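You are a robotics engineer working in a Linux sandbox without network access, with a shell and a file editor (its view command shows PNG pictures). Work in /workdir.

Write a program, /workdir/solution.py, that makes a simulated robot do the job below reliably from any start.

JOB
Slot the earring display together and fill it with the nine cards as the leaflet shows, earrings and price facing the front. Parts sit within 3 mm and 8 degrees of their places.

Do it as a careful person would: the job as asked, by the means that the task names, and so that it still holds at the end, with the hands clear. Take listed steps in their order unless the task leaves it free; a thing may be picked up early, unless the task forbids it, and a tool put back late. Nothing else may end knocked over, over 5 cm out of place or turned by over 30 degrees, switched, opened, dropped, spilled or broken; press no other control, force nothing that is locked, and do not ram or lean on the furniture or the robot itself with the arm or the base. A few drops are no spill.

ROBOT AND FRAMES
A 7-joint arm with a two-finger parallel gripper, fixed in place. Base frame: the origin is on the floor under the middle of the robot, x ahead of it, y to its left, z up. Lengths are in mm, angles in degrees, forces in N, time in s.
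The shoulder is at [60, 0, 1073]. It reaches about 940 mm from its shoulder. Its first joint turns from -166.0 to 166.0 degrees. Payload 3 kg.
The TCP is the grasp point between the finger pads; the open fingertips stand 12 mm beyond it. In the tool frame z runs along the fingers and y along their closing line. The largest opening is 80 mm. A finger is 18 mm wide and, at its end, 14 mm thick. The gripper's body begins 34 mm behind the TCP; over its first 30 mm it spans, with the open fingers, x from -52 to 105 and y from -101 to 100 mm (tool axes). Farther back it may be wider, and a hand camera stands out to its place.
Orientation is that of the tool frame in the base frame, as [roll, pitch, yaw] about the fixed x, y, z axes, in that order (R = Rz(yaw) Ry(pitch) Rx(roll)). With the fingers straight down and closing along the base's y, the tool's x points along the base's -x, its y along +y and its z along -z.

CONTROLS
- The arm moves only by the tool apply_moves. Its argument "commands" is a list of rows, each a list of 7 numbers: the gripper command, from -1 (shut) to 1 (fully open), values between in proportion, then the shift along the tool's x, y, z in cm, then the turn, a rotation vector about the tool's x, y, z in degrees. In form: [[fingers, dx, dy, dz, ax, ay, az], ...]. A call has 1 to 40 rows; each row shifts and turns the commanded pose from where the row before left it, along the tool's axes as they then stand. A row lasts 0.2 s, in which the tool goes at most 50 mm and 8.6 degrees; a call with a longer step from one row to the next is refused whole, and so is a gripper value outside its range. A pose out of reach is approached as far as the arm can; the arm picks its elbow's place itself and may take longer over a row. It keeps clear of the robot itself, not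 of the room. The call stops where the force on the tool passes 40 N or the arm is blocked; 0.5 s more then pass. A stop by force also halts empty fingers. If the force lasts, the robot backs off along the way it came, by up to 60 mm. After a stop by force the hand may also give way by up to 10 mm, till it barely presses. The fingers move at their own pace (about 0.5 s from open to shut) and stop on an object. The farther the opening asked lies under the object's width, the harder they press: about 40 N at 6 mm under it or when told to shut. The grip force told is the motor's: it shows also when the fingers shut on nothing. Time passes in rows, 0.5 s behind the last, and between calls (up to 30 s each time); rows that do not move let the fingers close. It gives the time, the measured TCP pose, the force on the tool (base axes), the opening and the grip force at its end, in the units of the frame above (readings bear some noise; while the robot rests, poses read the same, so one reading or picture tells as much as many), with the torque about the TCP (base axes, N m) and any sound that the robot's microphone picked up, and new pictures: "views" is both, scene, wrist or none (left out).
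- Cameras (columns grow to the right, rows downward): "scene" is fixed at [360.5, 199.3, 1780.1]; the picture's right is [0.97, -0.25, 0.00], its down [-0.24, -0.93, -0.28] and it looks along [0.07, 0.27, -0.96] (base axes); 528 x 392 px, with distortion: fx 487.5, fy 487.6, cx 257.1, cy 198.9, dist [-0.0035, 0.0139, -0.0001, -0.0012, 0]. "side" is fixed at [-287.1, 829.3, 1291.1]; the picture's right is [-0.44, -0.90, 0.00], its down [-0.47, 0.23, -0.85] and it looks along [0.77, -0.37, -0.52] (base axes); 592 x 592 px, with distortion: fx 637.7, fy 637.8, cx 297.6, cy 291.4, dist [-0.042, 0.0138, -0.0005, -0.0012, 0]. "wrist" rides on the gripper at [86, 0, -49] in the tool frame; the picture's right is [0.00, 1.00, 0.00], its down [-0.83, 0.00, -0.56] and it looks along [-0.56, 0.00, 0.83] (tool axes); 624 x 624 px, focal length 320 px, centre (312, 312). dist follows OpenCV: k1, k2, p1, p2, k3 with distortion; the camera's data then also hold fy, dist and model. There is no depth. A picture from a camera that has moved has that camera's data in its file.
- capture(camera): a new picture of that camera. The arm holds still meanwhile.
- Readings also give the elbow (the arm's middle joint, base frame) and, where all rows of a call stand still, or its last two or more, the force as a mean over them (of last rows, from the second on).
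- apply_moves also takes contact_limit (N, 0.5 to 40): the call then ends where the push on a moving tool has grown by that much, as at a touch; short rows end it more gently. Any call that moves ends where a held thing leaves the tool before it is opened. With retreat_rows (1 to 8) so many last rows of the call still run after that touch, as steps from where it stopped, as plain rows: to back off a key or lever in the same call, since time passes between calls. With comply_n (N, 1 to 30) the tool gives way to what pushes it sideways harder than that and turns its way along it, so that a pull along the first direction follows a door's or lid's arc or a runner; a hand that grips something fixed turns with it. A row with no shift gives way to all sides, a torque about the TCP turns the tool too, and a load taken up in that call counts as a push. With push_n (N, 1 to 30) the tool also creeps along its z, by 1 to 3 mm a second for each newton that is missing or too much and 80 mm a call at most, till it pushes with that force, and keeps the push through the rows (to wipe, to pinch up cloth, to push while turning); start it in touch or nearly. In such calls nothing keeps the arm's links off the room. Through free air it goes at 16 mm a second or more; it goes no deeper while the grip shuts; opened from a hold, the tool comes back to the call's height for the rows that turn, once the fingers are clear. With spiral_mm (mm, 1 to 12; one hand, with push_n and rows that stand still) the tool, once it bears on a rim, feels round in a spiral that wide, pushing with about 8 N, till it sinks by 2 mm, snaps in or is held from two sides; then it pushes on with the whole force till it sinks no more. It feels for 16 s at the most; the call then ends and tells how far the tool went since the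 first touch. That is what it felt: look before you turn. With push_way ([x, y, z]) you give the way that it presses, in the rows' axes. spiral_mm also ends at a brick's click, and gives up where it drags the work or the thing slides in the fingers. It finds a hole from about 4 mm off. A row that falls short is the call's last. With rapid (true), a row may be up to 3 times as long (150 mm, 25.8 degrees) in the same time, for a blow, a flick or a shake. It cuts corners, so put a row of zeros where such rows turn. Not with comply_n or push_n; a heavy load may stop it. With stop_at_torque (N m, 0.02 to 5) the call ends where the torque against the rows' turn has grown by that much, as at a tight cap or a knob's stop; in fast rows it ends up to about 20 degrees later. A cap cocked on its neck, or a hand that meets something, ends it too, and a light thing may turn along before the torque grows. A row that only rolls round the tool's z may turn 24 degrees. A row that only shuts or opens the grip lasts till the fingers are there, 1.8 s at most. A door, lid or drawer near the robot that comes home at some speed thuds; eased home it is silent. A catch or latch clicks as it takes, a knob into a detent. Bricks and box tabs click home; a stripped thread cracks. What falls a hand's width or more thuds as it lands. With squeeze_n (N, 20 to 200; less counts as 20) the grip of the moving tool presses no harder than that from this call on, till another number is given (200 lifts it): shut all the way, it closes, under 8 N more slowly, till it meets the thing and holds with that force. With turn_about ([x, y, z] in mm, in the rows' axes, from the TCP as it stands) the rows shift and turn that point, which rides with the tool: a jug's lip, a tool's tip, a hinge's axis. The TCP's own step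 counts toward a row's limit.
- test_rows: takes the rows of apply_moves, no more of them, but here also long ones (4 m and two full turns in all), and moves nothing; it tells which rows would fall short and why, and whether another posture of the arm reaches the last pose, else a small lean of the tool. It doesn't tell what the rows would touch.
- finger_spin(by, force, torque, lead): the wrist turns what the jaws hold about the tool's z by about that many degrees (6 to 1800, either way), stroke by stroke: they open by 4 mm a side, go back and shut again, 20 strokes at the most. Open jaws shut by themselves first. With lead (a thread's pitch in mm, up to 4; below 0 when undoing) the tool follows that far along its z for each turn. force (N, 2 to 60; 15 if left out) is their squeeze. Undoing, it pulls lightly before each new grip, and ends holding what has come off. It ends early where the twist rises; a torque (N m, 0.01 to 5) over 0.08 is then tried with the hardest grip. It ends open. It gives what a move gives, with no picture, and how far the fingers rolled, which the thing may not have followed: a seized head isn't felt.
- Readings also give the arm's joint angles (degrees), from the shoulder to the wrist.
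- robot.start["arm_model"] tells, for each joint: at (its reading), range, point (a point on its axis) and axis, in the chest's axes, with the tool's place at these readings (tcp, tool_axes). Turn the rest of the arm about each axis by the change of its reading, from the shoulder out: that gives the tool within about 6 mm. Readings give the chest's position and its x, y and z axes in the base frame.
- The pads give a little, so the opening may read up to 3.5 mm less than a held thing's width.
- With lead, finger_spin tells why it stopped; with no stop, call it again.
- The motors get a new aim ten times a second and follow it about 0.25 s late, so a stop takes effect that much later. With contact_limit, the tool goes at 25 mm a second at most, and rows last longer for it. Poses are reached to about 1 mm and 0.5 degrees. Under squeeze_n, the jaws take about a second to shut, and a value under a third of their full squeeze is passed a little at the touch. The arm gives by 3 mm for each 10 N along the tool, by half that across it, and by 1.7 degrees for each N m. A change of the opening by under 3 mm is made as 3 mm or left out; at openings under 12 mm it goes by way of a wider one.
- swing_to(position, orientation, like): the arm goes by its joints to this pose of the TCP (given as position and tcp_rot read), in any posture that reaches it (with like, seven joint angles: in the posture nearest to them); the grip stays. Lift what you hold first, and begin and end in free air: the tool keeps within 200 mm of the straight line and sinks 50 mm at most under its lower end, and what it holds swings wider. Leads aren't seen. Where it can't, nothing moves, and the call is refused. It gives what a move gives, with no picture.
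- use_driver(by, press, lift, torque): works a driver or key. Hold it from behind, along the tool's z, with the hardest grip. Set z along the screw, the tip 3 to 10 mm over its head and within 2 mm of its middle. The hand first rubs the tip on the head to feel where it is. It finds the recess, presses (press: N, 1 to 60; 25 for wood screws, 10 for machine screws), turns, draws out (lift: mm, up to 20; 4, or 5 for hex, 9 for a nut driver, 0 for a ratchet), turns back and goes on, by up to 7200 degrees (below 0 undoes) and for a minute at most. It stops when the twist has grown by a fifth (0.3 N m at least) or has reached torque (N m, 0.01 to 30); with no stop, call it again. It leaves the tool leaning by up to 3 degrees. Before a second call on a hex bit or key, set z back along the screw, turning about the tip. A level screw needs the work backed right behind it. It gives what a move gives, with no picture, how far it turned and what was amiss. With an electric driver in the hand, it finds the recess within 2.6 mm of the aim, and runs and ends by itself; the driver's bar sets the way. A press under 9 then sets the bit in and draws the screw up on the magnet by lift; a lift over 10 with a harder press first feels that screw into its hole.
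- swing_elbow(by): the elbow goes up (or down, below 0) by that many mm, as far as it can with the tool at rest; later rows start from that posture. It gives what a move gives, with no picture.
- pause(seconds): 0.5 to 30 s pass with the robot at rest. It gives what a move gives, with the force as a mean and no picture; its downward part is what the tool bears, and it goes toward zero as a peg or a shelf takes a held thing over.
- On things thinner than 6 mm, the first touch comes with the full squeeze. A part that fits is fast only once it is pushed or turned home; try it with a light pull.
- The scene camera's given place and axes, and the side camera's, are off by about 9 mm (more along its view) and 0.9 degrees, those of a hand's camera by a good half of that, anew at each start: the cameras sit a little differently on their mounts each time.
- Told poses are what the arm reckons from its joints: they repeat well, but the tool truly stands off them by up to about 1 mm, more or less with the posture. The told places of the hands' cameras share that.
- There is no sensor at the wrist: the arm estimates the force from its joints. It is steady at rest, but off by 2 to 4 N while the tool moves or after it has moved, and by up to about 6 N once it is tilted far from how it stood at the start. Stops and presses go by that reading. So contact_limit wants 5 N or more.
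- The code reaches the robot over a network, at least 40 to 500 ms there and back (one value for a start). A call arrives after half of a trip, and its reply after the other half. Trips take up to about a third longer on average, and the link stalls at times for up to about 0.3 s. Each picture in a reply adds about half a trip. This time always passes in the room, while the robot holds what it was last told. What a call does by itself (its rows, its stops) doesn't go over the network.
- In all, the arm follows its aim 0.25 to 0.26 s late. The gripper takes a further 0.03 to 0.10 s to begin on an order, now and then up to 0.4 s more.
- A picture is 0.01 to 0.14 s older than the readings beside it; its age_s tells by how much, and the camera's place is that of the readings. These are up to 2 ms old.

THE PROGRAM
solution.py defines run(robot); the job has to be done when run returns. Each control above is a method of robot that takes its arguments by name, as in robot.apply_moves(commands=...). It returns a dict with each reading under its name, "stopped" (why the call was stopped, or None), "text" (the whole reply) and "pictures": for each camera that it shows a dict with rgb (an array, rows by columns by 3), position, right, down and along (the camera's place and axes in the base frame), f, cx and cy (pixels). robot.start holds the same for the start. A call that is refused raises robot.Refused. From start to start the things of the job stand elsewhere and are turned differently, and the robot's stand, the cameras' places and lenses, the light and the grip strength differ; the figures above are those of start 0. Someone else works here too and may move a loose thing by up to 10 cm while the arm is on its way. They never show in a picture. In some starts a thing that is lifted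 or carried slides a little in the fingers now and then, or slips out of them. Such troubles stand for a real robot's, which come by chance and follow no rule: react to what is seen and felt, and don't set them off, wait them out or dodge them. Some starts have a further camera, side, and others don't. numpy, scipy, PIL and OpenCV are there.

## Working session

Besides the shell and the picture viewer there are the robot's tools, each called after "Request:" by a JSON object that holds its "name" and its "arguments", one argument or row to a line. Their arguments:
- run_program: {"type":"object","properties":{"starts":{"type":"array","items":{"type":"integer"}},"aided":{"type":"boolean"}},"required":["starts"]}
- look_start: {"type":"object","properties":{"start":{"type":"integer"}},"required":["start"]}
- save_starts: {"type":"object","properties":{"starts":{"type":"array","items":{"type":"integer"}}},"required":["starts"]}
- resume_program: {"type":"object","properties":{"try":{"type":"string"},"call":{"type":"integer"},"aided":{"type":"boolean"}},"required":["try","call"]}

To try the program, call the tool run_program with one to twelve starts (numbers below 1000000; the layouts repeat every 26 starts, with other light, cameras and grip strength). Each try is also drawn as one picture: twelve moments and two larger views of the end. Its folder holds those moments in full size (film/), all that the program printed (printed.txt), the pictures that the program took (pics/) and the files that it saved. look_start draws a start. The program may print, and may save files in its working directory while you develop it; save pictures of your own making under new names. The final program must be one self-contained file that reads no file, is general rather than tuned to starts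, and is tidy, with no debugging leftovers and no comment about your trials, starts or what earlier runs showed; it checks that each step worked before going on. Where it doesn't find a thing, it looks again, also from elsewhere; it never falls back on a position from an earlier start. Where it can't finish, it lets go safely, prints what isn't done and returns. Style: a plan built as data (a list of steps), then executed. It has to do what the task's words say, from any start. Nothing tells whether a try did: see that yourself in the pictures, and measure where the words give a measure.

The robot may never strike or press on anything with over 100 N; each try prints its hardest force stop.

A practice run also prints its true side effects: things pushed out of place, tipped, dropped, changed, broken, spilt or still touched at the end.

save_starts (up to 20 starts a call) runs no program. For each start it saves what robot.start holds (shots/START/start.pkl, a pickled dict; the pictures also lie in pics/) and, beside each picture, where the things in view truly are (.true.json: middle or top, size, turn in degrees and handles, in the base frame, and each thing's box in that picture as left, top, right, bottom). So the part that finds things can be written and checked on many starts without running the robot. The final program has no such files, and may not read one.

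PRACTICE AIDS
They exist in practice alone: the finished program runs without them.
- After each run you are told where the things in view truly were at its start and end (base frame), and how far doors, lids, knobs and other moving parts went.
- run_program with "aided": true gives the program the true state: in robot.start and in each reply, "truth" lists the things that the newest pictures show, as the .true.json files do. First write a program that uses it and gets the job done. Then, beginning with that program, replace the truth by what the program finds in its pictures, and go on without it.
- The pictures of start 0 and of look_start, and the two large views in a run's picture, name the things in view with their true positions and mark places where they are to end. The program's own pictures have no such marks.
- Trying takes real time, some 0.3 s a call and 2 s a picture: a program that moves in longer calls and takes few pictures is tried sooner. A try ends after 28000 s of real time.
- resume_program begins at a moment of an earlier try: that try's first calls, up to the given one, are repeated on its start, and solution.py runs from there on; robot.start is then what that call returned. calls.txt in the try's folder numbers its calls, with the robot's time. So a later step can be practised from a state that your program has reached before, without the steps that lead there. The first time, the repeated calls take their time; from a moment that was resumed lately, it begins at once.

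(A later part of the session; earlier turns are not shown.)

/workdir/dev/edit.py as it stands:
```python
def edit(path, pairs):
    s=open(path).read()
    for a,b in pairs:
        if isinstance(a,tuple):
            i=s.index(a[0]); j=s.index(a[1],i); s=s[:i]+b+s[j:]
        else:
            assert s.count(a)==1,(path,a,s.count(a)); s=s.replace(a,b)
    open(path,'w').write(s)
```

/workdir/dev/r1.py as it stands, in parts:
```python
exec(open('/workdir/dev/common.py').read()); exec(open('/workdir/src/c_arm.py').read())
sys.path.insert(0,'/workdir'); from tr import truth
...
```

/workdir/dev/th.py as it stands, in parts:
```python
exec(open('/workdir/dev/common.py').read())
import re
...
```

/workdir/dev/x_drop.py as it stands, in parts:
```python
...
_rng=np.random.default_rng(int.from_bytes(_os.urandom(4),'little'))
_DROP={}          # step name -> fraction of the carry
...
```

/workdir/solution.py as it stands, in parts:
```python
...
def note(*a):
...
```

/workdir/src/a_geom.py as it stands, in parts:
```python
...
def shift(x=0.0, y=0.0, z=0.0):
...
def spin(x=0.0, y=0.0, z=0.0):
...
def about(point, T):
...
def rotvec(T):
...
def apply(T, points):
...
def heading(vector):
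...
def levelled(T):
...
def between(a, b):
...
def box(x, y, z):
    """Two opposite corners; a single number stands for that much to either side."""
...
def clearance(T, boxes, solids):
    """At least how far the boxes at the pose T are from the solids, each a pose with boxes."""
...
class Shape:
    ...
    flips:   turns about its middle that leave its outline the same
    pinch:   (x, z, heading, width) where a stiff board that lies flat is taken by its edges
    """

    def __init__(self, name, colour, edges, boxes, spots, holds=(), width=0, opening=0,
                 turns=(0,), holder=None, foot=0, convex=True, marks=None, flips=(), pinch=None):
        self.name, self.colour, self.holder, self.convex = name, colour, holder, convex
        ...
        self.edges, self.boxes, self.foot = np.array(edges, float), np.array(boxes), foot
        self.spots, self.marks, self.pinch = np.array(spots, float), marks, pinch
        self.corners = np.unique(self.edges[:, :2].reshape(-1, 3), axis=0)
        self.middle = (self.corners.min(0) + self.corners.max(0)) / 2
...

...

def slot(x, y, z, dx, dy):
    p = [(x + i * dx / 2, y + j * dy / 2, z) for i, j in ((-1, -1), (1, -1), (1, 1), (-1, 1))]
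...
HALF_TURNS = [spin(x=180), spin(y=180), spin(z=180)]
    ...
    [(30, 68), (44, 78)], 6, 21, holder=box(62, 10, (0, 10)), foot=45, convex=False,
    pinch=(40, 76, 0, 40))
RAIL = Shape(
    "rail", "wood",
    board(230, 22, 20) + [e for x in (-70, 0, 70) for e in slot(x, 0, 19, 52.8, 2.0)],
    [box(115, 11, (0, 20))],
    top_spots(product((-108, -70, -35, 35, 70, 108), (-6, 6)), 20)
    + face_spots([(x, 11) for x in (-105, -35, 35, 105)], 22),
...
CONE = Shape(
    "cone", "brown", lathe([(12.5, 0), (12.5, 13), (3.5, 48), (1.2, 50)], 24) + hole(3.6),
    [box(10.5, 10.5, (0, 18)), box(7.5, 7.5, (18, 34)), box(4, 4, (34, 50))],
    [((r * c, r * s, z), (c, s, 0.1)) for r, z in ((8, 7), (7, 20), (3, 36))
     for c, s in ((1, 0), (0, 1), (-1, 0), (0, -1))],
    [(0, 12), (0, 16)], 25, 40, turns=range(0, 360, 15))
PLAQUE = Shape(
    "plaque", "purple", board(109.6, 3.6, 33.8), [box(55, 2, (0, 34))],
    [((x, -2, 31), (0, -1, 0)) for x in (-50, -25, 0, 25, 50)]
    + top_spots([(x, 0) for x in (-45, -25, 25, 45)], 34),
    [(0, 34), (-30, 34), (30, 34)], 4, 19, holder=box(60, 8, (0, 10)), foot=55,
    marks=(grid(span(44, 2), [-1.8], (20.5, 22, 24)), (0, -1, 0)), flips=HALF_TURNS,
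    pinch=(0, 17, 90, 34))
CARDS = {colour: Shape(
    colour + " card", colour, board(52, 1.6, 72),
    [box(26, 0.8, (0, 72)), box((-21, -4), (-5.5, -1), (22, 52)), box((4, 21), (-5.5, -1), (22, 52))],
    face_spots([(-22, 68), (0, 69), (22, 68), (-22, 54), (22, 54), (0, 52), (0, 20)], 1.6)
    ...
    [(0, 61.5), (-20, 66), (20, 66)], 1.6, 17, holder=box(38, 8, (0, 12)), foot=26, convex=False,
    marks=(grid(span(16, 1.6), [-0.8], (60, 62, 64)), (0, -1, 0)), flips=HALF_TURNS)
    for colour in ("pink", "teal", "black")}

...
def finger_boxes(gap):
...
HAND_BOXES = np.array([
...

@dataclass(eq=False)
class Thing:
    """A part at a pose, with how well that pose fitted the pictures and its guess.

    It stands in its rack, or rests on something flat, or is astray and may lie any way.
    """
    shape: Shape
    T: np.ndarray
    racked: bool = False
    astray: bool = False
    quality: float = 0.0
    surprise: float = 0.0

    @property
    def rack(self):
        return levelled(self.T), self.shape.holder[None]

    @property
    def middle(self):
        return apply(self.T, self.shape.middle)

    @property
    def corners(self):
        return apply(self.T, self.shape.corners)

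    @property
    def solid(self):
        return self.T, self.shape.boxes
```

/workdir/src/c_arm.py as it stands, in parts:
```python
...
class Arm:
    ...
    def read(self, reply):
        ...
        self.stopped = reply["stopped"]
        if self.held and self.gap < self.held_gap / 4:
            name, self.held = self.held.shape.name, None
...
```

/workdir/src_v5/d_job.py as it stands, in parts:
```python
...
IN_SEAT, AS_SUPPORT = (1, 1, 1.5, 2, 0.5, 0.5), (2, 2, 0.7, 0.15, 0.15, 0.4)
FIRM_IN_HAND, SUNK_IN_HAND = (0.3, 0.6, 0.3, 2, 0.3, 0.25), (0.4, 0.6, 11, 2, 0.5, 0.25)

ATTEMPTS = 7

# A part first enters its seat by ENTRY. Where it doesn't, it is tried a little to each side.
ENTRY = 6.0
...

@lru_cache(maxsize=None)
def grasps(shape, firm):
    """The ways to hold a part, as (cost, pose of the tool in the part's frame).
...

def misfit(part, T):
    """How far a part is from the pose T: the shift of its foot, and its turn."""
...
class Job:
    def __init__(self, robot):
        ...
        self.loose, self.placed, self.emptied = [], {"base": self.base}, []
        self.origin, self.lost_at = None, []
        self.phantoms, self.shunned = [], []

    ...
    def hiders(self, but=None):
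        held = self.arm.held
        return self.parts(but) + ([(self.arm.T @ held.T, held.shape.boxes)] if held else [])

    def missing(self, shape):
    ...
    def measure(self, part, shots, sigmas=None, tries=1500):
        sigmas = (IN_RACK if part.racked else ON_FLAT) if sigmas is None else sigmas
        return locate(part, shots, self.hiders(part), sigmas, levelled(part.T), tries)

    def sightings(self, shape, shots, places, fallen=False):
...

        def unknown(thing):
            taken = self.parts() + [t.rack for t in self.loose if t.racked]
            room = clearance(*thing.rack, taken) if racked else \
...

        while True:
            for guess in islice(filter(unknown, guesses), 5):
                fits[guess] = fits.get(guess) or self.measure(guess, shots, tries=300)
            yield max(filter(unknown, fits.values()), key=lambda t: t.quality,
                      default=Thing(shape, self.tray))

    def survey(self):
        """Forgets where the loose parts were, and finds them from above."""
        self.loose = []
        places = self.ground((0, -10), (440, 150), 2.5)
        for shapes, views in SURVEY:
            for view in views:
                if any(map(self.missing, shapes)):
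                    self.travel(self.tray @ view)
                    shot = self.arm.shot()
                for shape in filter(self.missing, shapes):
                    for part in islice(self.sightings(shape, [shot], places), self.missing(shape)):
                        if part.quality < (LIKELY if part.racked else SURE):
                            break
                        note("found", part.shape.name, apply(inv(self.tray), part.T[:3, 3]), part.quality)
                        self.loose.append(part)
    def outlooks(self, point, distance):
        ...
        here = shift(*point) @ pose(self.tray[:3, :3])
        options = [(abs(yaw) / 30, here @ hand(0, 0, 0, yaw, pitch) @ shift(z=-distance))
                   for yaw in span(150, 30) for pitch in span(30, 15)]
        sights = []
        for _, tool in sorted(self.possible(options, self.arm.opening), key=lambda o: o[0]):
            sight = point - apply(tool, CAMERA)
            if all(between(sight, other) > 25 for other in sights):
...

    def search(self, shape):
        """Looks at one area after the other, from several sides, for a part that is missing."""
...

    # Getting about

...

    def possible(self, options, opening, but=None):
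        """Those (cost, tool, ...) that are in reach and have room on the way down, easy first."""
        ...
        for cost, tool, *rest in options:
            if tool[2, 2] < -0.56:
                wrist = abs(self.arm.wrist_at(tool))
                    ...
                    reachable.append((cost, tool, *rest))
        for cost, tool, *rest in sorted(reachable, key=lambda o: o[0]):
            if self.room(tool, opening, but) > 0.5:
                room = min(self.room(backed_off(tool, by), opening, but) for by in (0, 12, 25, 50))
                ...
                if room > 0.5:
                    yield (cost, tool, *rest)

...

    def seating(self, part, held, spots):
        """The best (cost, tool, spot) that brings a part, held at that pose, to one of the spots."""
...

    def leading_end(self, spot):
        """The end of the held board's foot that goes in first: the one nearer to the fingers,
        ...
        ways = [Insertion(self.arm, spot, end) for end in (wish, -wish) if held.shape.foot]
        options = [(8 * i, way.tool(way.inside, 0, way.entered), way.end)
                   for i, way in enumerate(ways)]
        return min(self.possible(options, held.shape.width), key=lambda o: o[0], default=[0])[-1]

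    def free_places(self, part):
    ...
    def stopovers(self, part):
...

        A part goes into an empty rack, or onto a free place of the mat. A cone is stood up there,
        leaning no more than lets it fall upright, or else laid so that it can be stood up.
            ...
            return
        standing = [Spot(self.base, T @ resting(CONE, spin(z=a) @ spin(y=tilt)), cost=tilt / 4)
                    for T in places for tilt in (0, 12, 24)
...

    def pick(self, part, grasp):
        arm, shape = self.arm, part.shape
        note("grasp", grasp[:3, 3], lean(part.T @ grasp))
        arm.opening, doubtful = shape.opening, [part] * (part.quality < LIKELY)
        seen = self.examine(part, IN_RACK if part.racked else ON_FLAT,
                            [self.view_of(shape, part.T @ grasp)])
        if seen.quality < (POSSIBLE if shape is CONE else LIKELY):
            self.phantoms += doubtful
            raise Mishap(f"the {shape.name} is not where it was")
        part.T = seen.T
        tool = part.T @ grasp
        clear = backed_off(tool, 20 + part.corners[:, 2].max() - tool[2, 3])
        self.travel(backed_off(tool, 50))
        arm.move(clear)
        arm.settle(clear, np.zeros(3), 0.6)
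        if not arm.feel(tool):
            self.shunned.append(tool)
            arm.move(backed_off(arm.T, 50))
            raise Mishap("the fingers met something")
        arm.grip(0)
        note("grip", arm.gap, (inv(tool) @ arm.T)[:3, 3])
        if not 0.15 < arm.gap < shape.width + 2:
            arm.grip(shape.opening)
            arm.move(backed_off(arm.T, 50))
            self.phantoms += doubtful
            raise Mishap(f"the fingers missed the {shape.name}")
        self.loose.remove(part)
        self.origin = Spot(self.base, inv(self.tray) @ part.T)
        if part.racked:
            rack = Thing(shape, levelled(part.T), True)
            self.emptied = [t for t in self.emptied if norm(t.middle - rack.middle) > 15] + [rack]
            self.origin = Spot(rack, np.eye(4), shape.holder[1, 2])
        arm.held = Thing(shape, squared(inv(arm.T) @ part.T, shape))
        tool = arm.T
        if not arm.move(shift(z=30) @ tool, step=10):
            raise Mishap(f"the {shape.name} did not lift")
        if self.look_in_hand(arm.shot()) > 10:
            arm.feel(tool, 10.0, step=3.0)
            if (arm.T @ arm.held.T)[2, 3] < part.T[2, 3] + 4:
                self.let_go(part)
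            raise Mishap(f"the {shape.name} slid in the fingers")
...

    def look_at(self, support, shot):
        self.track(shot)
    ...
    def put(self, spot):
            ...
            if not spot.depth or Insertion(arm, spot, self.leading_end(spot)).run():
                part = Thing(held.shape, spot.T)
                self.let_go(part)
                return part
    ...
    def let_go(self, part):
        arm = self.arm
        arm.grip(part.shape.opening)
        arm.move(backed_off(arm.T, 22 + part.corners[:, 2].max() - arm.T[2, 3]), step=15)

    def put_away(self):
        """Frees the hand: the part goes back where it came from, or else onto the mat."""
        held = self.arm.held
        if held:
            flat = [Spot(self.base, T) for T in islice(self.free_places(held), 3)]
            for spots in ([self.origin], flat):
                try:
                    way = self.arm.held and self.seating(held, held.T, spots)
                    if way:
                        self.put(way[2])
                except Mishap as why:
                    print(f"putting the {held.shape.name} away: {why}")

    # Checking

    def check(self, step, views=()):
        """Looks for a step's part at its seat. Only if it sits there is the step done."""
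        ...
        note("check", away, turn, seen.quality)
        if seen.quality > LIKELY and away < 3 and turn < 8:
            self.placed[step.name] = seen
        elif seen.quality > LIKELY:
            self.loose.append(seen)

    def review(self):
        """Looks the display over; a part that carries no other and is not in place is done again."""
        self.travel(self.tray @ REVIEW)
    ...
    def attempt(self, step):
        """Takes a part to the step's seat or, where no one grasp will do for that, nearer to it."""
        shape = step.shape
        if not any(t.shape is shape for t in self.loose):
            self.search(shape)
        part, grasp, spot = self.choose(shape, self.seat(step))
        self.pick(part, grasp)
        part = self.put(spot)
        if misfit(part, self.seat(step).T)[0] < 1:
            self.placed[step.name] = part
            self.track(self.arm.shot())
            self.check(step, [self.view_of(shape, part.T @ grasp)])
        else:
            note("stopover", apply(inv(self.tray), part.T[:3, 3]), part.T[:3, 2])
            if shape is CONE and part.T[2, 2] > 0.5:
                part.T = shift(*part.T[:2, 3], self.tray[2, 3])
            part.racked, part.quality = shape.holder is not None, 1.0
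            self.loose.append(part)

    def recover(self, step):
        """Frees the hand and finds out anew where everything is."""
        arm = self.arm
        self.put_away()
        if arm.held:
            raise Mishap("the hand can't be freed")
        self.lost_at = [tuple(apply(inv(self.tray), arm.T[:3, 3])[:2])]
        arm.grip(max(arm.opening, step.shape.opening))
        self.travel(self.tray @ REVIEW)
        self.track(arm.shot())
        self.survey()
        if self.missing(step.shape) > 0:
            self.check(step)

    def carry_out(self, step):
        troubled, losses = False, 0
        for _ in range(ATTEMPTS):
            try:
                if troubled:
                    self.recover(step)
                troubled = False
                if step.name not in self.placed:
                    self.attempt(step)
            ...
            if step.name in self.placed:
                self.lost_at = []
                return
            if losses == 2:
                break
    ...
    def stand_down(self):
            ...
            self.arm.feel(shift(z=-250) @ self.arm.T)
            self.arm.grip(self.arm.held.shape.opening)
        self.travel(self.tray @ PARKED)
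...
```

View /workdir/v1.png

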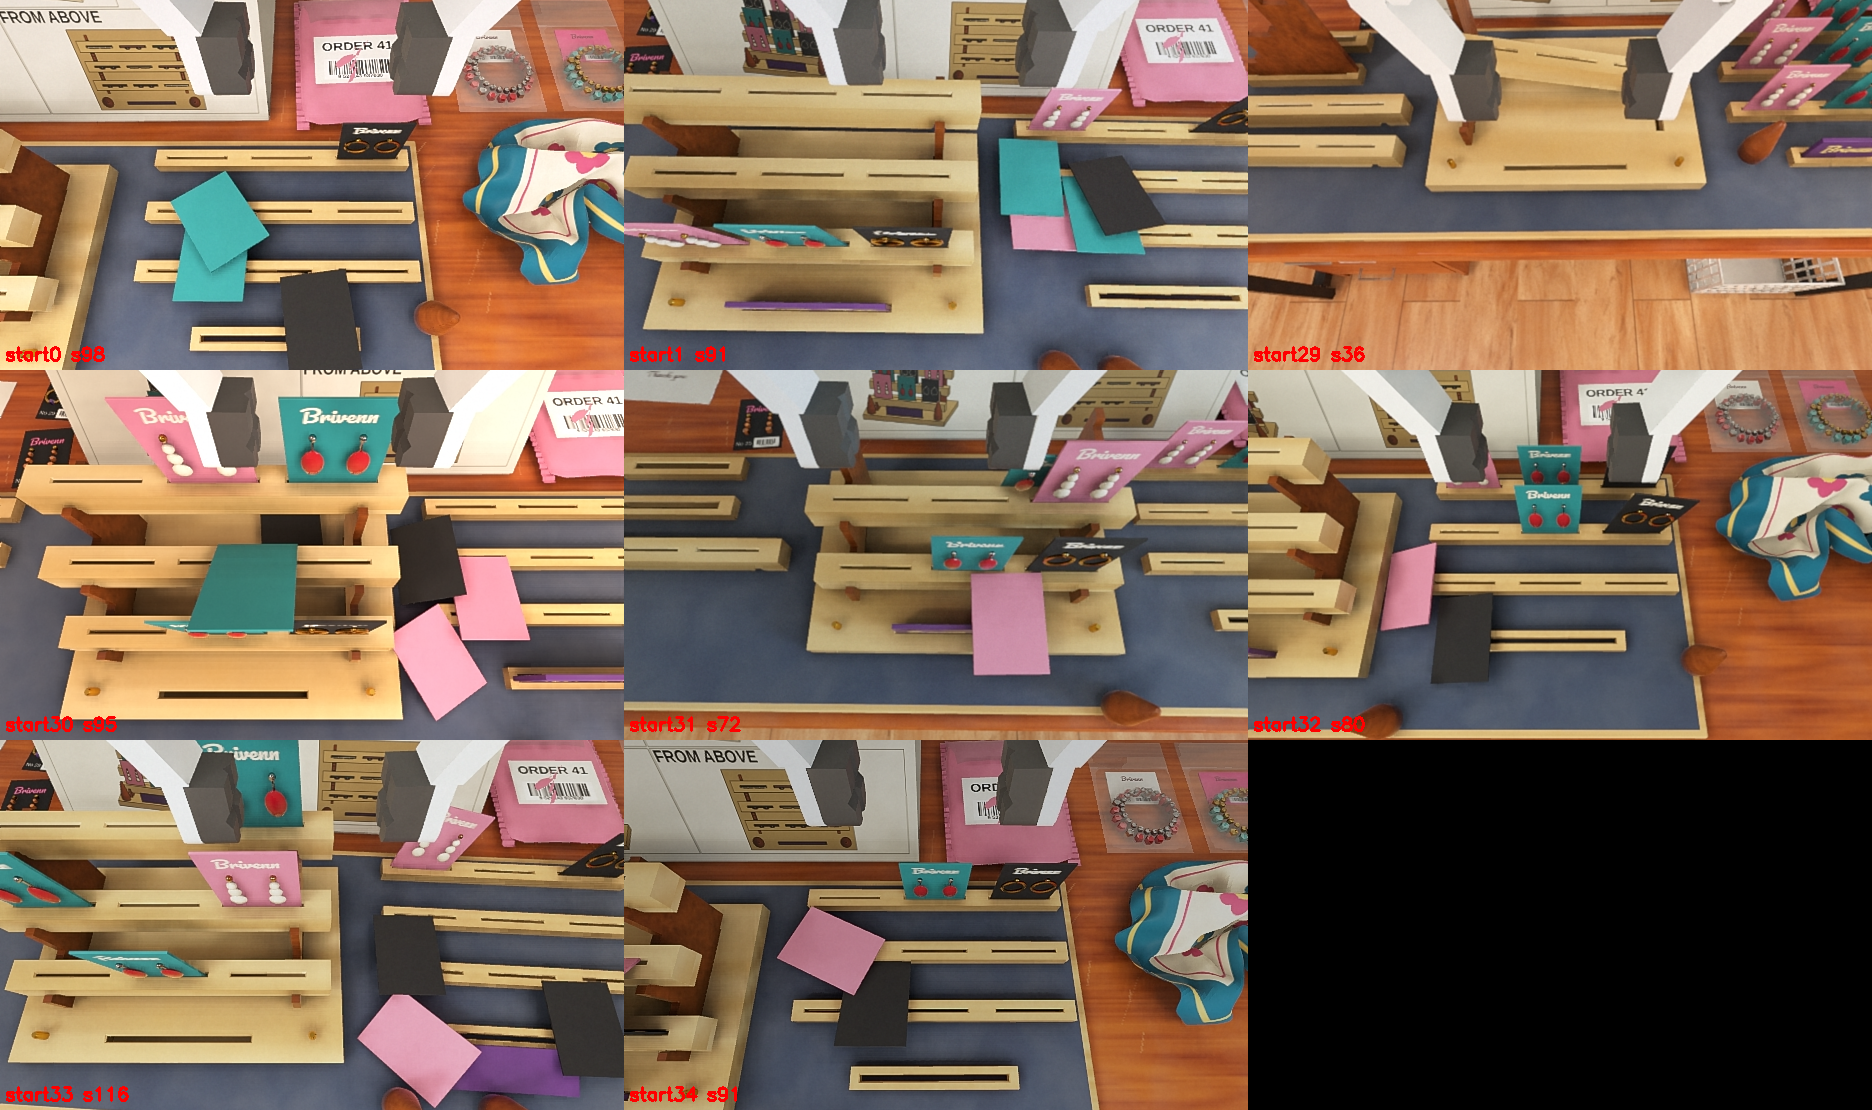

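```bash
cd /workdir && cp -r src src_v6 && cat > /tmp/e1.py <<'EOF'
import sys; sys.path.insert(0,'/workdir/dev')
from edit import edit
edit('/workdir/src/c_arm.py',[
("        if self.held and self.gap < self.held_gap / 4:","        if self.held and self.gap < min(self.held_gap, self.held.shape.width) / 4:"),
])
edit('/workdir/src/d_job.py',[
("""FIRM_IN_HAND, SUNK_IN_HAND = (0.3, 0.6, 0.3, 2, 0.3, 0.25), (0.4, 0.6, 11, 2, 0.5, 0.25)

ATTEMPTS = 7
""","""FIRM_IN_HAND, SUNK_IN_HAND = (0.3, 0.6, 0.3, 2, 0.3, 0.25), (0.4, 0.6, 11, 2, 0.5, 0.25)
ASTRAY, ASTRAY_IN_HAND = (2, 2, 2, 3, 3, 3), (2, 0.6, 2, 2, 3, 1)

ATTEMPTS = 10
"""),
(("@lru_cache(maxsize=None)\ndef grasps","def misfit"),'''@dataclass
class Grasp:
    """A way to take a part: the tool in the part's frame, and the part in the tool's once lifted.

    The fingers come with that opening and first meet the part at that width.
    """
    cost: float
    T: np.ndarray
    opening: float
    width: float
    held: np.ndarray = None

    def __post_init__(self):
        self.held = inv(self.T) if self.held is None else self.held


def usual_grasps(shape, firm):
    """A cone may also be taken by its tip, which does for carrying but is not firm."""
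    pads = [(5 * i, hand(x, 0, z, 90, pitch)) for i, (x, z) in enumerate(shape.holds)
            for pitch in span(135 if shape is CONE else 55, 5)]
    if shape is CONE and not firm:
        pads += [(10 + abs(roll) / 4, hand(0, 0, 47, 90, pitch) @ spin(x=roll))
                 for pitch in span(30, 5) for roll in (0, -8, 8)]
    turns = [(0, a) for a in range(0, 360, 8)] if shape is CONE else [(0, 0), (3, 180)]
    return [Grasp(cost + more, about((T[0, 3], 0, 0), spin(z=a)) @ T @ shift(z=-6),
                  shape.opening, shape.width) for cost, T in pads for more, a in turns]


def pinches(shape):
    """A stiff board that lies flat is taken by two of its edges."""
    x, z, turn, width = shape.pinch
    return [Grasp(20 - 3 * deep, shift(x, 0, z) @ spin(y=turn) @ spin(x=face)
                  @ hand(0, 0, 12 * np.cos(a) + 9.3 * abs(np.sin(a)) - deep, yaw, np.degrees(a)),
                  width + 14, width)
            for face, yaw, deep in product((90, -90), (0, 180), (0, 1, 2, 3))
            for a in np.radians(span(55, 5))]


def scoops(shape):
    """Where a board's rim lies clear, one finger reaches past it and the other onto its face.

    They close at a slant to it, and the board swings in between the pads as it is lifted.
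    """
    for (x, z, outward), up, yaw in product(shape.rims, (-1, 1), (90, 270)):
        rim = shift(x, 0, z) @ spin(y=outward)
        for slant, deep in product((0, 30, 45, 55, 63, 70), (3, 5, 8)):
            a = np.radians(slant)
            width = (shape.width + deep * np.sin(a)) / np.cos(a)
            reach = deep * np.cos(a) + width * np.sin(a)
            tool = rim @ shift(y=-up * shape.width / 2) @ spin(x=-up * slant) \\
                @ hand(0, up * (width / 2 + 2.5), 12 - deep, yaw)
            if width < 26:
                yield Grasp(22 + slant / 10 - 2 * deep + 3 * (outward % 90 > 0), tool, width + 8,
                            width, inv(rim @ hand(0, 0, 12 - min(reach, 17), yaw)))


@lru_cache(maxsize=None)
def grasps(shape, firm, astray):
    ways = usual_grasps(shape, firm)
    if astray:
        ways += [*scoops(shape), *(pinches(shape) if shape.pinch else ())]
    part = [(np.eye(4), shape.boxes)]
    return [way for way in ways if clearance(way.T, HAND_BOXES, part) > 1.5
            and clearance(inv(way.held), finger_boxes(way.width + 1), part) > -1.5]


def squared(T, shape):
    """A part's pose in the tool frame, once the pads have centred it and turned it flat."""
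    if shape is CONE:
        turn = np.cross(T[:3, 2], T[:3, 2] * (1, 0, 1))
    else:
        across = T[:3, np.abs(T[1, :3]).argmax()]
        turn = np.cross(across, (0, np.sign(across[1]), 0))
    T = spin(*np.degrees(turn)) @ T
    x, z = shape.pinch[:2] if shape.pinch else (0, 0)
    return shift(y=-apply(T, (x, 0, z))[1]) @ T


'''),
("""        self.origin, self.lost_at = None, []
""","""        self.grasp, self.origin, self.lost_at = None, [], []
"""),
("""        return self.parts(but) + ([(self.arm.T @ held.T, held.shape.boxes)] if held else [])
""","""        return self.parts(but) + self.racks() \\
            + ([(self.arm.T @ held.T, held.shape.boxes)] if held else [])
"""),
("""        sigmas = (IN_RACK if part.racked else ON_FLAT) if sigmas is None else sigmas
        return locate(part, shots, self.hiders(part), sigmas, levelled(part.T), tries)
""","""        pivot = shift(*part.middle) if part.astray else levelled(part.T)
        return locate(part, shots, self.hiders(part), play(part) if sigmas is None else sigmas,
                      pivot, tries)

    def unknown(self, thing):
        \"\"\"Whether there is room for a thing where it seems to be.\"\"\"
        taken = self.parts() + [t.rack for t in self.loose if t.racked]
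        room = clearance(*thing.rack, taken) if thing.racked else \\
            clearance(*thing.solid, self.solids())
        twins = (*self.loose, *self.placed.values(), *self.phantoms)
        return room > (-6 if thing.astray else -3) and \\
            all(t.shape is not thing.shape or norm(t.middle - thing.middle) > 15 for t in twins)
"""),
(("\n        def unknown(thing):","    def survey"),'''        while True:
            for guess in islice(filter(self.unknown, guesses), 5):
                fits[guess] = fits.get(guess) or self.measure(guess, shots, tries=300)
            yield max(filter(self.unknown, fits.values()), key=lambda t: t.quality,
                      default=Thing(shape, self.tray))

    def stray(self, shape, shots, around):
        """The best fit of a part of this kind that may lie any way."""
        known = [(t.shape.colour, t.solid) for t in (*self.loose, *self.placed.values())] \\
            + [("wood", rack) for rack in self.racks()] \\
            + [("mat", (self.tray, box(MAT_X, MAT_Y, (-50, 0.1))[None]))]
        alike = [solid for colour, solid in known if colour == shape.colour] \\
            + [(self.tray, GROUND), (self.tray @ LEAFLET_POSE, LEAFLET)]
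        unlike = [solid for colour, solid in known if colour != shape.colour]
        poses = hunt(shape, shots, alike, unlike, self.tray @ shift(*around))
        guesses = filter(self.unknown, (Thing(shape, T, astray=True) for T in distinct(poses, shape, 4)))
        fits = [self.measure(guess, shots, tries=600) for guess in islice(guesses, 4)]
        return max(filter(self.unknown, fits), key=lambda t: t.quality, default=Thing(shape, self.tray))

'''),
("""        options = [(abs(yaw) / 30, here @ hand(0, 0, 0, yaw, pitch) @ shift(z=-distance))
                   for yaw in span(150, 30) for pitch in span(30, 15)]
        sights = []
        for _, tool in sorted(self.possible(options, self.arm.opening), key=lambda o: o[0]):
""","""        options = [(abs(yaw) / 30, here @ hand(0, 0, 0, yaw, pitch) @ shift(z=-distance),
                    self.arm.opening) for yaw in span(150, 30) for pitch in span(30, 15)]
        sights = []
        for _, tool, _ in sorted(self.possible(options), key=lambda o: o[0]):
"""),
(("    def search(self, shape):","    # Getting about"),'''    def search(self, shape, areas):
        """Looks at one area after the other, from several sides, for a part that is missing."""
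        best = Thing(shape, self.tray)
        for x, y in areas:
            shots = []
            for view in islice(self.outlooks(apply(self.tray, (x, y, 0)), 170), 4):
                self.travel(view)
                shots.append(self.arm.shot())
            seen = next(self.sightings(shape, shots, self.ground((x, y), (120, 120), 3), True))
            note("search", (x, y), len(shots), apply(inv(self.tray), seen.middle), seen.quality)
            if seen.quality < SURE and len(shots) > 1:
                stray = self.stray(shape, shots, (x, y))
                note("stray", apply(inv(self.tray), stray.middle), stray.quality)
                seen = stray if stray.quality > seen.quality + 0.03 else seen
            best = max(best, seen, key=lambda t: t.quality)
            if best.quality > LIKELY:
                break
        if best.astray and best.quality > POSSIBLE:
            best = self.examine(best, ASTRAY)
            note("lies", apply(inv(self.tray), best.middle), (inv(self.tray) @ best.T)[:3, 1], (inv(self.tray) @ best.T)[:3, 2], best.quality)
        if best.quality > POSSIBLE:
            self.loose.append(best)

    def examine(self, part, sigmas, views=()):
        """The part as it shows from two sides, and from more while that leaves doubt."""
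        more = self.outlooks(part.middle, 60 + part.shape.radius)
        shots, seen = [], Thing(part.shape, part.T)
        for tool in islice(chain(islice(more, 2 - len(views)), views, more), 4):
            self.travel(tool)
            shots.append(self.arm.shot())
            if len(shots) > 1 + part.astray:
                seen = self.measure(part, shots, np.multiply(sigmas, len(shots) - 1 - part.astray))
                note("look", apply(inv(self.tray), seen.T[:3, 3]), rotvec(inv(part.T) @ seen.T), seen.quality)
                if seen.quality > SURE:
                    break
        return right_way_round(seen, shots, self.hiders(part), self.tray) if part.astray else seen

'''),
(("    def possible(self, options, opening","            if tool[2, 2] < -0.56"),'''    def possible(self, options, but=None):
        """Those (cost, tool, opening, ...) in reach and with room on the way down, easy first."""
        reachable = []
        for cost, tool, *rest in options:
'''),
("""        for cost, tool, *rest in sorted(reachable, key=lambda o: o[0]):
""","""        for cost, tool, opening, *rest in sorted(reachable, key=lambda o: o[0]):
"""),
("                    yield (cost, tool, *rest)","                    yield (cost, tool, opening, *rest)"),
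(("    def seating(self","    def leading_end"),'''    def seating(self, part, grasp, spots):
        """The best (cost, spot) to bring a part to in that grasp, if there is any."""
        shape = part.shape
        wish = self.tray[:3, 0] if shape is RAIL else -self.tray[:3, 1]
        turned = [replace(spot, seat=spot.seat @ spin(z=a)) for spot in spots for a in shape.turns]
        options = [(spot.cost + between(T[:3, 0], wish) / 30 * (len(shape.turns) > 1), T,
                    grasp.opening, spot) for spot in turned for T in [spot.T @ inv(grasp.held)]]
        return min(((o[0], o[3]) for o in islice(self.possible(options, part), 4)),
                   key=lambda o: o[0], default=None)

    def way(self, part, spots):
        """The best (cost, grasp, spot) to take the part to one of the spots, if there is any."""
        options = [(grasp.cost, part.T @ grasp.T, grasp.opening, grasp) for grasp in
                   grasps(part.shape, all(spot.depth for spot in spots), part.astray)]
        ways = ((cost, grasp, self.seating(part, grasp, spots))
                for cost, tool, _, grasp in self.possible(options, part)
                if self.room(tool, grasp.width, part) > -1)
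        return min(islice(((cost + end[0], grasp, end[1]) for cost, grasp, end in ways if end), 40),
                   key=lambda o: o[0], default=None)

    def choose(self, shape, seat):
        """A part, a grasp and a spot: the seat if one grasp will do for it, else a stopover.

        Parts that have gone astray or lie on the display are taken first.
        """
        def orderly(part):
            x, y, _ = apply(inv(self.tray), part.middle)
            return not part.astray and (abs(x) > 135 or abs(y) > 95)

        for tier in (False, True):
            parts = [t for t in self.loose if t.shape is shape and orderly(t) == tier]
            ways = [(way[0] + apply(inv(self.tray), part.middle)[1] / 10, part, *way[1:])
                    for part in parts for way in [self.way(part, [seat])] if way]
            if ways:
                return min(ways, key=lambda o: o[0])[1:]
            for part in parts:
                for spots in self.stopovers(part):
                    way = self.way(part, spots)
                    if way:
                        return part, *way[1:]
        raise Mishap(f"no {shape.name} can be taken")

'''),
("""        options = [(8 * i, way.tool(way.inside, 0, way.entered), way.end)
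                   for i, way in enumerate(ways)]
        return min(self.possible(options, held.shape.width), key=lambda o: o[0], default=[0])[-1]
""","""        options = [(8 * i, way.tool(way.inside, 0, way.entered), self.arm.gap, way.end)
                   for i, way in enumerate(ways)]
        return min(self.possible(options), key=lambda o: o[0], default=[0])[-1]
"""),
(("        A part goes into an empty rack, or onto","        standing = [Spot"),'''        A board goes into an empty rack. Failing that, one that is astray is laid on top of such
        a rack, or is tipped onto its face on a free place of the mat. A cone is stood up there,
        leaning no more than lets it fall upright, or else laid so that it can be stood up.
        """
        shape = part.shape
        racks = [rack for rack in self.emptied if rack.shape is shape
                 and all(norm(t.T[:3, 3] - rack.T[:3, 3]) > 15 for t in self.loose)]
        yield [Spot(rack, np.eye(4), shape.holder[1, 2], norm(rack.T[:2, 3]) / 20) for rack in racks]
        places = list(islice(self.free_places(part), 2))
        if shape is RAIL:
            yield [Spot(self.base, T) for T in places]
        if shape is PLAQUE and part.astray:
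            yield [Spot(rack, shift(z=shape.holder[1, 2]) @ resting(shape, spin(z=a) @ spin(x=face)))
                   for rack in racks for a in (0, 180) for face in (90, -90)]
        if shape.foot and part.astray:
            yield [Spot(self.base, T @ resting(shape, spin(z=a) @ spin(x=20) @ spin(y=turn)))
                   for T in places for a in (0, 180) for turn in range(0, 360, 45)]
        if shape is not CONE:
            return
'''),
(("    def pick(self, part, grasp):","    def look_at"),'''    def pick(self, part, grasp):
        arm, shape = self.arm, part.shape
        note("grasp", grasp.T[:3, 3], grasp.T[:3, 2], lean(part.T @ grasp.T), grasp.opening, grasp.cost)
        arm.opening, doubtful = grasp.opening, [part] * (part.quality < LIKELY)
        if not part.astray:
            seen = self.examine(part, play(part), [self.view_of(shape, part.T @ grasp.T)])
            if seen.quality < (POSSIBLE if shape is CONE else LIKELY):
                self.phantoms += doubtful
                raise Mishap(f"the {shape.name} is not where it was")
            part.T = seen.T
        tool = part.T @ grasp.T
        clear = backed_off(tool, min(50, 20 + part.corners[:, 2].max() - tool[2, 3]))
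        self.travel(backed_off(tool, 50))
        arm.move(clear)
        arm.settle(clear, np.zeros(3), 0.6)
        if not arm.feel(tool) and norm(arm.T[:3, 3] - tool[:3, 3]) > 2:
            self.shunned.append(tool)
            arm.move(backed_off(arm.T, 50))
            raise Mishap("the fingers met something")
        arm.grip(0)
        note("grip", arm.gap, (inv(tool) @ arm.T)[:3, 3], arm.reply["wrist_force"])
        if not 0.15 < arm.gap < grasp.width + 2 + 4 * part.astray:
            arm.grip(grasp.opening)
            arm.move(backed_off(arm.T, 50))
            self.phantoms += doubtful
            self.shunned += [tool] * part.astray
            raise Mishap(f"the fingers missed the {shape.name}")
        self.loose.remove(part)
        self.grasp, self.origin = grasp, [Spot(self.base, inv(self.tray) @ part.T)] * (not part.astray)
        if part.racked:
            rack = Thing(shape, levelled(part.T), True)
            self.emptied = [t for t in self.emptied if norm(t.middle - rack.middle) > 15] + [rack]
            self.origin = [Spot(rack, np.eye(4), shape.holder[1, 2])]
        arm.held = Thing(shape, squared(inv(arm.T) @ tool @ grasp.held, shape), astray=part.astray)
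        self.lift(part)

    def lift(self, part):
        """Raises the part just taken. If it slides far in the fingers, it is set back."""
        arm, tool = self.arm, self.arm.T
        if part.astray:
            hanging = Thing(part.shape, tool @ arm.held.T).corners[:, 2].min()
            lifted = arm.feel(shift(z=25 + max(0, part.middle[2] - hanging)) @ tool, 20.0)
            note("lifted", lifted, arm.gap, (arm.T - tool)[2, 3])
        else:
            lifted = arm.move(shift(z=30) @ tool, step=10)
        if not lifted:
            arm.feel(tool, 10.0)
            self.let_go(part)
            self.shunned.append(tool)
            raise Mishap(f"the {part.shape.name} did not lift")
        if self.look_in_hand(arm.shot()) > 10 and not part.astray:
            arm.feel(tool, 10.0, step=3.0)
            if (arm.T @ arm.held.T)[2, 3] < part.T[2, 3] + 4:
                self.let_go(part)
            raise Mishap(f"the {part.shape.name} slid in the fingers")

    def look_in_hand(self, shot):
        """Measures the held part anew, and tells how far it has sunk in the fingers.

        A card shows only edge on here, so how low it hangs is left to be felt.
        """
        held, tool = self.arm.held, self.arm.T
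        thing = replace(held, T=tool @ squared(held.T, held.shape))
        level = np.cross(tool[:3, 1], (0, 0, 1))
        pads = shift(*apply(tool, (0, 0, 6))) @ spin(z=heading(level))
        thin = held.shape in CARDS.values()
        seen = locate(thing, [shot], [], ASTRAY_IN_HAND if held.astray and not thin else FIRM_IN_HAND, pads)
        if not thin:
            sunk = locate(thing, [shot], [], SUNK_IN_HAND, pads)
            if sunk.T[2, 3] < seen.T[2, 3] - 2 and sunk.quality > seen.quality + 0.05:
                seen = sunk
        note("in hand", (seen.T - thing.T)[:3, 3] @ pads[:3, :3], rotvec(inv(pads) @ seen.T @ inv(thing.T) @ pads), seen.quality, seen.quality)
        if seen.quality > POSSIBLE:
            held.T = inv(tool) @ seen.T
        return thing.T[2, 3] - (tool @ held.T)[2, 3]

'''),
("                part = Thing(held.shape, spot.T)\n","                part = Thing(held.shape, spot.T, astray=held.astray)\n"),
("        arm.grip(part.shape.opening)\n        arm.move(backed_off(arm.T, 22","        arm.grip(self.grasp.opening)\n        arm.move(backed_off(arm.T, 22"),
(("    def put_away(self):","    # Checking"),'''    def put_away(self):
        """Frees the hand: the part goes back where it came from, or else to a stopover."""
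        held = self.arm.held
        if held:
            flat = [Spot(self.base, T) for T in islice(self.free_places(held), 3)]
            for spots in chain([self.origin], self.stopovers(held), [flat]):
                try:
                    way = self.seating(held, replace(self.grasp, held=held.T), spots)
                    if way:
                        self.put(way[1])
                except Mishap as why:
                    print(f"putting the {held.shape.name} away: {why}")
                if not self.arm.held:
                    return

'''),
("""        if seen.quality > LIKELY and away < 3 and turn < 8:
            self.placed[step.name] = seen
        elif seen.quality > LIKELY:
            self.loose.append(seen)
""","""        if seen.quality > LIKELY and away < 3 and turn < 8:
            self.placed[step.name] = replace(seen, astray=False)
        elif seen.quality > LIKELY:
            self.loose.append(replace(seen, astray=True))
        else:
            self.lost_at.append(tuple(apply(inv(self.tray), seat[:3, 3])[:2]))
"""),
(("        shape = step.shape\n        if not any(t.shape is shape","    def carry_out"),'''        shape = step.shape
        if self.missing(shape) > 0 and self.lost_at:
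            self.search(shape, self.lost_at[::-1])
        if not any(t.shape is shape for t in self.loose):
            self.search(shape, AREAS)
        if not any(t.shape is shape for t in self.loose):
            raise Lost(f"no {shape.name} can be found")
        part, grasp, spot = self.choose(shape, self.seat(step))
        self.pick(part, grasp)
        part = self.put(spot)
        if misfit(part, self.seat(step).T)[0] < 1:
            self.placed[step.name] = part
            self.track(self.arm.shot())
            self.check(step, [self.view_of(shape, part.T @ inv(grasp.held))])
            return
        note("stopover", apply(inv(self.tray), part.T[:3, 3]), part.T[:3, 2])
        if shape.foot and not spot.depth:
            self.lost_at = [tuple(apply(inv(self.tray), part.middle)[:2])]
            return
        if shape is CONE and part.T[2, 2] > 0.5:
            part.T = shift(*part.T[:2, 3], self.tray[2, 3])
        self.loose.append(Thing(shape, part.T, racked=bool(spot.depth), quality=1.0))

    def recover(self, step):
        """Frees the hand and finds out anew where everything is."""
        arm = self.arm
        self.put_away()
        if arm.held:
            raise Mishap("the hand can't be freed")
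        here = tuple(apply(inv(self.tray), arm.T[:3, 3])[:2])
        arm.grip(max(arm.opening, step.shape.opening))
        self.travel(self.tray @ REVIEW)
        self.track(arm.shot())
        self.survey()
        if self.missing(step.shape) > 0:
            self.check(step)
        self.lost_at = [here]

'''),
("""                self.lost_at = []
                return
""","""                return
"""),
("            self.arm.grip(self.arm.held.shape.opening)","            self.arm.grip(self.grasp.opening)"),
("def misfit(part, T):",'''def play(part):
    return ASTRAY if part.astray else IN_RACK if part.racked else ON_FLAT


def misfit(part, T):'''),
])
edit('/workdir/src/a_geom.py',[
("""    pinch:   (x, z, heading, width) where a stiff board that lies flat is taken by its edges
""","""    pinch:   (x, z, heading, width) where a stiff board that lies flat is taken by its edges
    rims:    (x, z, outward angle from z toward x) where a finger may reach round its outline
"""),
("convex=True, marks=None, flips=(), pinch=None):","convex=True, marks=None, flips=(), pinch=None,\n                 rims=()):"),
("        self.spots, self.marks, self.pinch = np.array(spots, float), marks, pinch\n","        self.spots, self.marks, self.pinch, self.rims = np.array(spots, float), marks, pinch, rims\n"),
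("def slot(x, y, z, dx, dy):",'''def board_rims(length, height):
    x = length / 2
    return [(s * along, z, s * outward) for s in (-1, 1) for along, z, outward in (
        (0, height, 0), (0.6 * x, height, 0), (x, height, 45), (x, height - 8, 90),
        (x, 9, 90), (x, 0, 135), (0.6 * x, 0, 180), (0, 0, 180))]


def slot(x, y, z, dx, dy):'''),
("    pinch=(40, 76, 0, 40))","    pinch=(40, 76, 0, 40),\n    rims=[(38, 86, 0), (60, 92, 45), (60, 75, 90), (60, 45, 90), (20, 78, -90), (0, 56, 0),\n          (-42, 26, 0), (-60, 20, -90), (-30, 0, 180), (0, 0, 180), (30, 0, 180)])"),
("    pinch=(0, 17, 90, 34))","    pinch=(0, 17, 90, 34), rims=board_rims(109.6, 33.8))"),
("(0, -1, 0)), flips=HALF_TURNS)\n    for colour","(0, -1, 0)), flips=HALF_TURNS,\n    rims=board_rims(52, 72))\n    for colour"),
])
EOF
python3 /tmp/e1.py && ./build.sh && python3 - <<'EOF'
import sys,os; os.chdir('/tmp'); sys.path.insert(0,'/workdir')
import solution as S, time
for sh in (S.SIDE,S.RAIL,S.CONE,S.PLAQUE,S.CARDS['pink']):
    t=time.time()
    print(sh.name,len(S.usual_grasps(sh,True)),len(S.grasps(sh,True,False)),len(S.grasps(sh,False,False)),len(list(S.scoops(sh))),len(S.grasps(sh,True,True)),round(time.time()-t,1))
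sys.path.insert(0,'/tmp')
os.system('cd /workdir && cat src_v5/a_geom.py src_v5/b_vision.py src_v5/c_arm.py src_v5/d_job.py > /tmp/old5.py')
import old5 as O
print([ (len(O.grasps(s,True)),len(O.grasps(s,False))) for s in (O.SIDE,O.RAIL,O.CONE,O.PLAQUE,O.CARDS['pink'])])
EOF
```

```text
side 92 90 90 660 1080 0.5
rail 138 74 74 0 74 0.1
cone 4950 3630 5385 0 3630 4.6
plaque 138 130 130 1088 1586 0.7
pink card 138 130 130 1088 1218 0.5
[(90, 90), (74, 74), (4950, 6705), (130, 130), (130, 130)]
```

```bash
cd /workdir && cat > /tmp/e2.py <<'EOF'
import sys; sys.path.insert(0,'/workdir/dev')
from edit import edit
edit('/workdir/src/d_job.py',[
("""    part = [(np.eye(4), shape.boxes)]
    return [way for way in ways if clearance(way.T, HAND_BOXES, part) > 1.5
            and clearance(inv(way.held), finger_boxes(way.width + 1), part) > -1.5]
""","""    return [way for way in ways if clearance(way.T, HAND_BOXES, [(np.eye(4), shape.boxes)]) > 1.5]
"""),
("""            if width < 26:
                yield Grasp(22 + slant / 10 - 2 * deep + 3 * (outward % 90 > 0), tool, width + 8,
                            width, inv(rim @ hand(0, 0, 12 - min(reach, 17), yaw)))
""","""            shut = rim @ hand(0, 0, 12 - min(reach, 17), yaw)
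            if width < 26 and \\
                    clearance(shut, finger_boxes(shape.width), [(np.eye(4), shape.boxes)]) > -1:
                yield Grasp(22 + slant / 10 - 2 * deep + 3 * (outward % 90 > 0), tool, width + 8,
                            width, inv(shut))
"""),
("""        pivot = shift(*part.middle) if part.astray else levelled(part.T)
        return locate(part, shots, self.hiders(part), play(part) if sigmas is None else sigmas,
                      pivot, tries)
""","""        sigmas = play(part) if sigmas is None else sigmas
        return locate(part, shots, self.hiders(part), sigmas, levelled(part.T), tries)
"""),
("self.grasp, self.origin, self.lost_at = None, [], []","self.grasp, self.origin, self.lost_at = None, [], {}"),
("            self.lost_at.append(tuple(apply(inv(self.tray), seat[:3, 3])[:2]))","            self.lost_at[step.shape] = seat"),
("""        if self.missing(shape) > 0 and self.lost_at:
            self.search(shape, self.lost_at[::-1])
""","""        if self.missing(shape) > 0 and shape in self.lost_at:
            self.search(shape, [(inv(self.tray) @ self.lost_at[shape])[:2, 3]])
"""),
("            self.lost_at = [tuple(apply(inv(self.tray), part.middle)[:2])]","            self.lost_at[shape] = part.T"),
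("        here = tuple(apply(inv(self.tray), arm.T[:3, 3])[:2])\n","        here = arm.T\n"),
("        self.lost_at = [here]\n","        self.lost_at[step.shape] = here\n"),
])
EOF
python3 /tmp/e2.py && cat > dev/x_some.py <<'EOF'

def run(robot):
    job=Job(robot); job.find_base(); job.survey()
    for i,lo,hi in _DROPS: _DROP[PLAN[i].name]=_rng.uniform(lo,hi)
    for i in _STEPS:
        step=PLAN[i]; note('==',step.name)
        try: job.carry_out(step)
        except Mishap as why:
            note('GAVE UP',why); print('GAVE UP',why)
            if job.arm.held or i<5: break
    job.stand_down(); job.travel(job.tray@hand(40,-50,250,0,10)); job.arm.shot(); note('PHOTO')
EOF
cat > /tmp/cfg.py <<'EOF'
_STEPS=[0,1,2,7,8,9,10]; _DROPS=[(8,.2,.5),(9,.2,.5),(10,.2,.5)]
EOF
./build.sh dev/x_drop.py dev/x_some.py /tmp/cfg.py
```

```text
(no output)
```

Request:
{"name": "run_program", "arguments": {
  "starts": [0,32],
  "aided": true
}}

```text
start 0: the program ran to its end; ended at 989 s after 433 calls; force stops 2, the hardest at 72 N; side effects: none; picture: runs/023_start0/film.png
truly, at the start (base frame, mm): stepped side middle [289.0, 720.0, 805.0], turned -135.0 degrees; stepped side middle [320.0, 752.0, 805.0], turned -135.0 degrees; slotted rail middle [192.0, 619.0, 769.0], turned -44.0 degrees; pink display card middle [582.0, 343.0, 795.0], turned -45.0 degrees; teal display card middle [636.0, 289.0, 795.0], turned -45.0 degrees; black display card middle [689.0, 236.0, 795.0], turned -45.0 degrees; slotted rail middle [223.0, 651.0, 769.0], turned -46.0 degrees; teal display card middle [671.0, 325.0, 795.0], turned -45.0 degrees; black display card middle [725.0, 271.0, 795.0], turned -45.0 degrees; pink display card middle [618.0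, 378.0, 795.0], turned -45.0 degrees; slotted rail middle [255.0, 682.0, 769.0], turned -45.0 degrees; black display card middle [760.0, 307.0, 795.0], turned -45.0 degrees; pink display card middle [653.0, 414.0, 795.0], turned -45.0 degrees; teal display card middle [707.0, 360.0, 795.0], turned -45.0 degrees; price plaque middle [603.0, 257.0, 776.0], turned -45.0 degrees; ring cone middle [448.0, 322.0, 784.0], turned 126.0 degrees
truly, at the end (base frame, mm): stepped side middle [396.0, 565.0, 809.0], turned -45.0 degrees; stepped side middle [523.0, 438.0, 809.0], turned -45.0 degrees; slotted rail middle [430.0, 472.0, 794.0], turned -45.0 degrees; pink display card middle [588.0, 344.0, 800.0], turned -46.0 degrees; teal display card middle [636.0, 303.0, 773.0], turned -20.0 degrees; black display card middle [477.0, 418.0, 830.0], turned -45.0 degrees; slotted rail middle [223.0, 650.0, 769.0], turned -46.0 degrees; teal display card middle [427.0, 469.0, 830.0], turned -45.0 degrees; black display card middle [724.0, 270.0, 795.0], turned -45.0 degrees; pink display card middle [378.0, 518.0, 830.0], turned -45.0 degrees; slotted rail middle [255.0, 682.0, 769.0], turned -45.0 degrees; black display card middle [759.0, 306.0, 795.0], turned -45.0 degrees; pink display card middle [652.0, 413.0, 795.0], turned -45.0 degrees; teal display card middle [706.0, 359.0, 795.0], turned -45.0 degrees; price plaque middle [400.0, 443.0, 780.0], turned -45.0 degrees; ring cone middle [448.0, 322.0, 784.0], turned 126.0 degrees
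pink card of the front row: the pink card slipped out of the fingers
pink card of the front row: the pink card is not where it was
teal card of the front row: the teal card slipped out of the fingers
teal card of the front row: the teal card did not lift
black card of the front row: the black card slipped out of the fingers

start 32: the program ran to its end; ended at 745 s after 356 calls; force stops 0; side effects: none; picture: runs/023_start32/film.png
truly, at the start (base frame, mm): stepped side middle [394.0, 685.0, 805.0], turned -135.0 degrees; stepped side middle [426.0, 716.0, 805.0], turned -135.0 degrees; slotted rail middle [298.0, 583.0, 769.0], turned -44.0 degrees; pink display card middle [688.0, 308.0, 795.0], turned -45.0 degrees; teal display card middle [742.0, 254.0, 795.0], turned -45.0 degrees; black display card middle [795.0, 201.0, 795.0], turned -45.0 degrees; slotted rail middle [329.0, 615.0, 769.0], turned -46.0 degrees; teal display card middle [777.0, 290.0, 795.0], turned -45.0 degrees; black display card middle [831.0, 236.0, 795.0], turned -45.0 degrees; pink display card middle [724.0, 343.0, 795.0], turned -45.0 degrees; slotted rail middle [361.0, 647.0, 769.0], turned -45.0 degrees; black display card middle [866.0, 271.0, 795.0], turned -45.0 degrees; pink display card middle [759.0, 378.0, 795.0], turned -45.0 degrees; teal display card middle [813.0, 325.0, 795.0], turned -45.0 degrees; price plaque middle [709.0, 221.0, 776.0], turned -45.0 degrees; ring cone middle [575.0, 268.0, 784.0], turned -144.0 degrees
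truly, at the end (base frame, mm): stepped side middle [501.0, 530.0, 809.0], turned -45.0 degrees; stepped side middle [629.0, 402.0, 809.0], turned -45.0 degrees; slotted rail middle [536.0, 436.0, 794.0], turned -45.0 degrees; pink display card middle [644.0, 280.0, 764.0], turned 5.0 degrees; teal display card middle [532.0, 433.0, 830.0], turned -45.0 degrees; black display card middle [797.0, 197.0, 799.0], turned -44.0 degrees; slotted rail middle [329.0, 615.0, 769.0], turned -46.0 degrees; teal display card middle [776.0, 289.0, 795.0], turned -45.0 degrees; black display card middle [582.0, 384.0, 830.0], turned -45.0 degrees; pink display card middle [483.0, 483.0, 830.0], turned -45.0 degrees; slotted rail middle [361.0, 647.0, 769.0], turned -45.0 degrees; black display card middle [865.0, 271.0, 795.0], turned -45.0 degrees; pink display card middle [758.0, 378.0, 795.0], turned -45.0 degrees; teal display card middle [812.0, 324.0, 795.0], turned -45.0 degrees; price plaque middle [506.0, 408.0, 780.0], turned -45.0 degrees; ring cone middle [575.0, 268.0, 784.0], turned -144.0 degrees
pink card of the front row: the pink card slipped out of the fingers
teal card of the front row: the teal card slipped out of the fingers
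black card of the front row: the black card slipped out of the fingers
```

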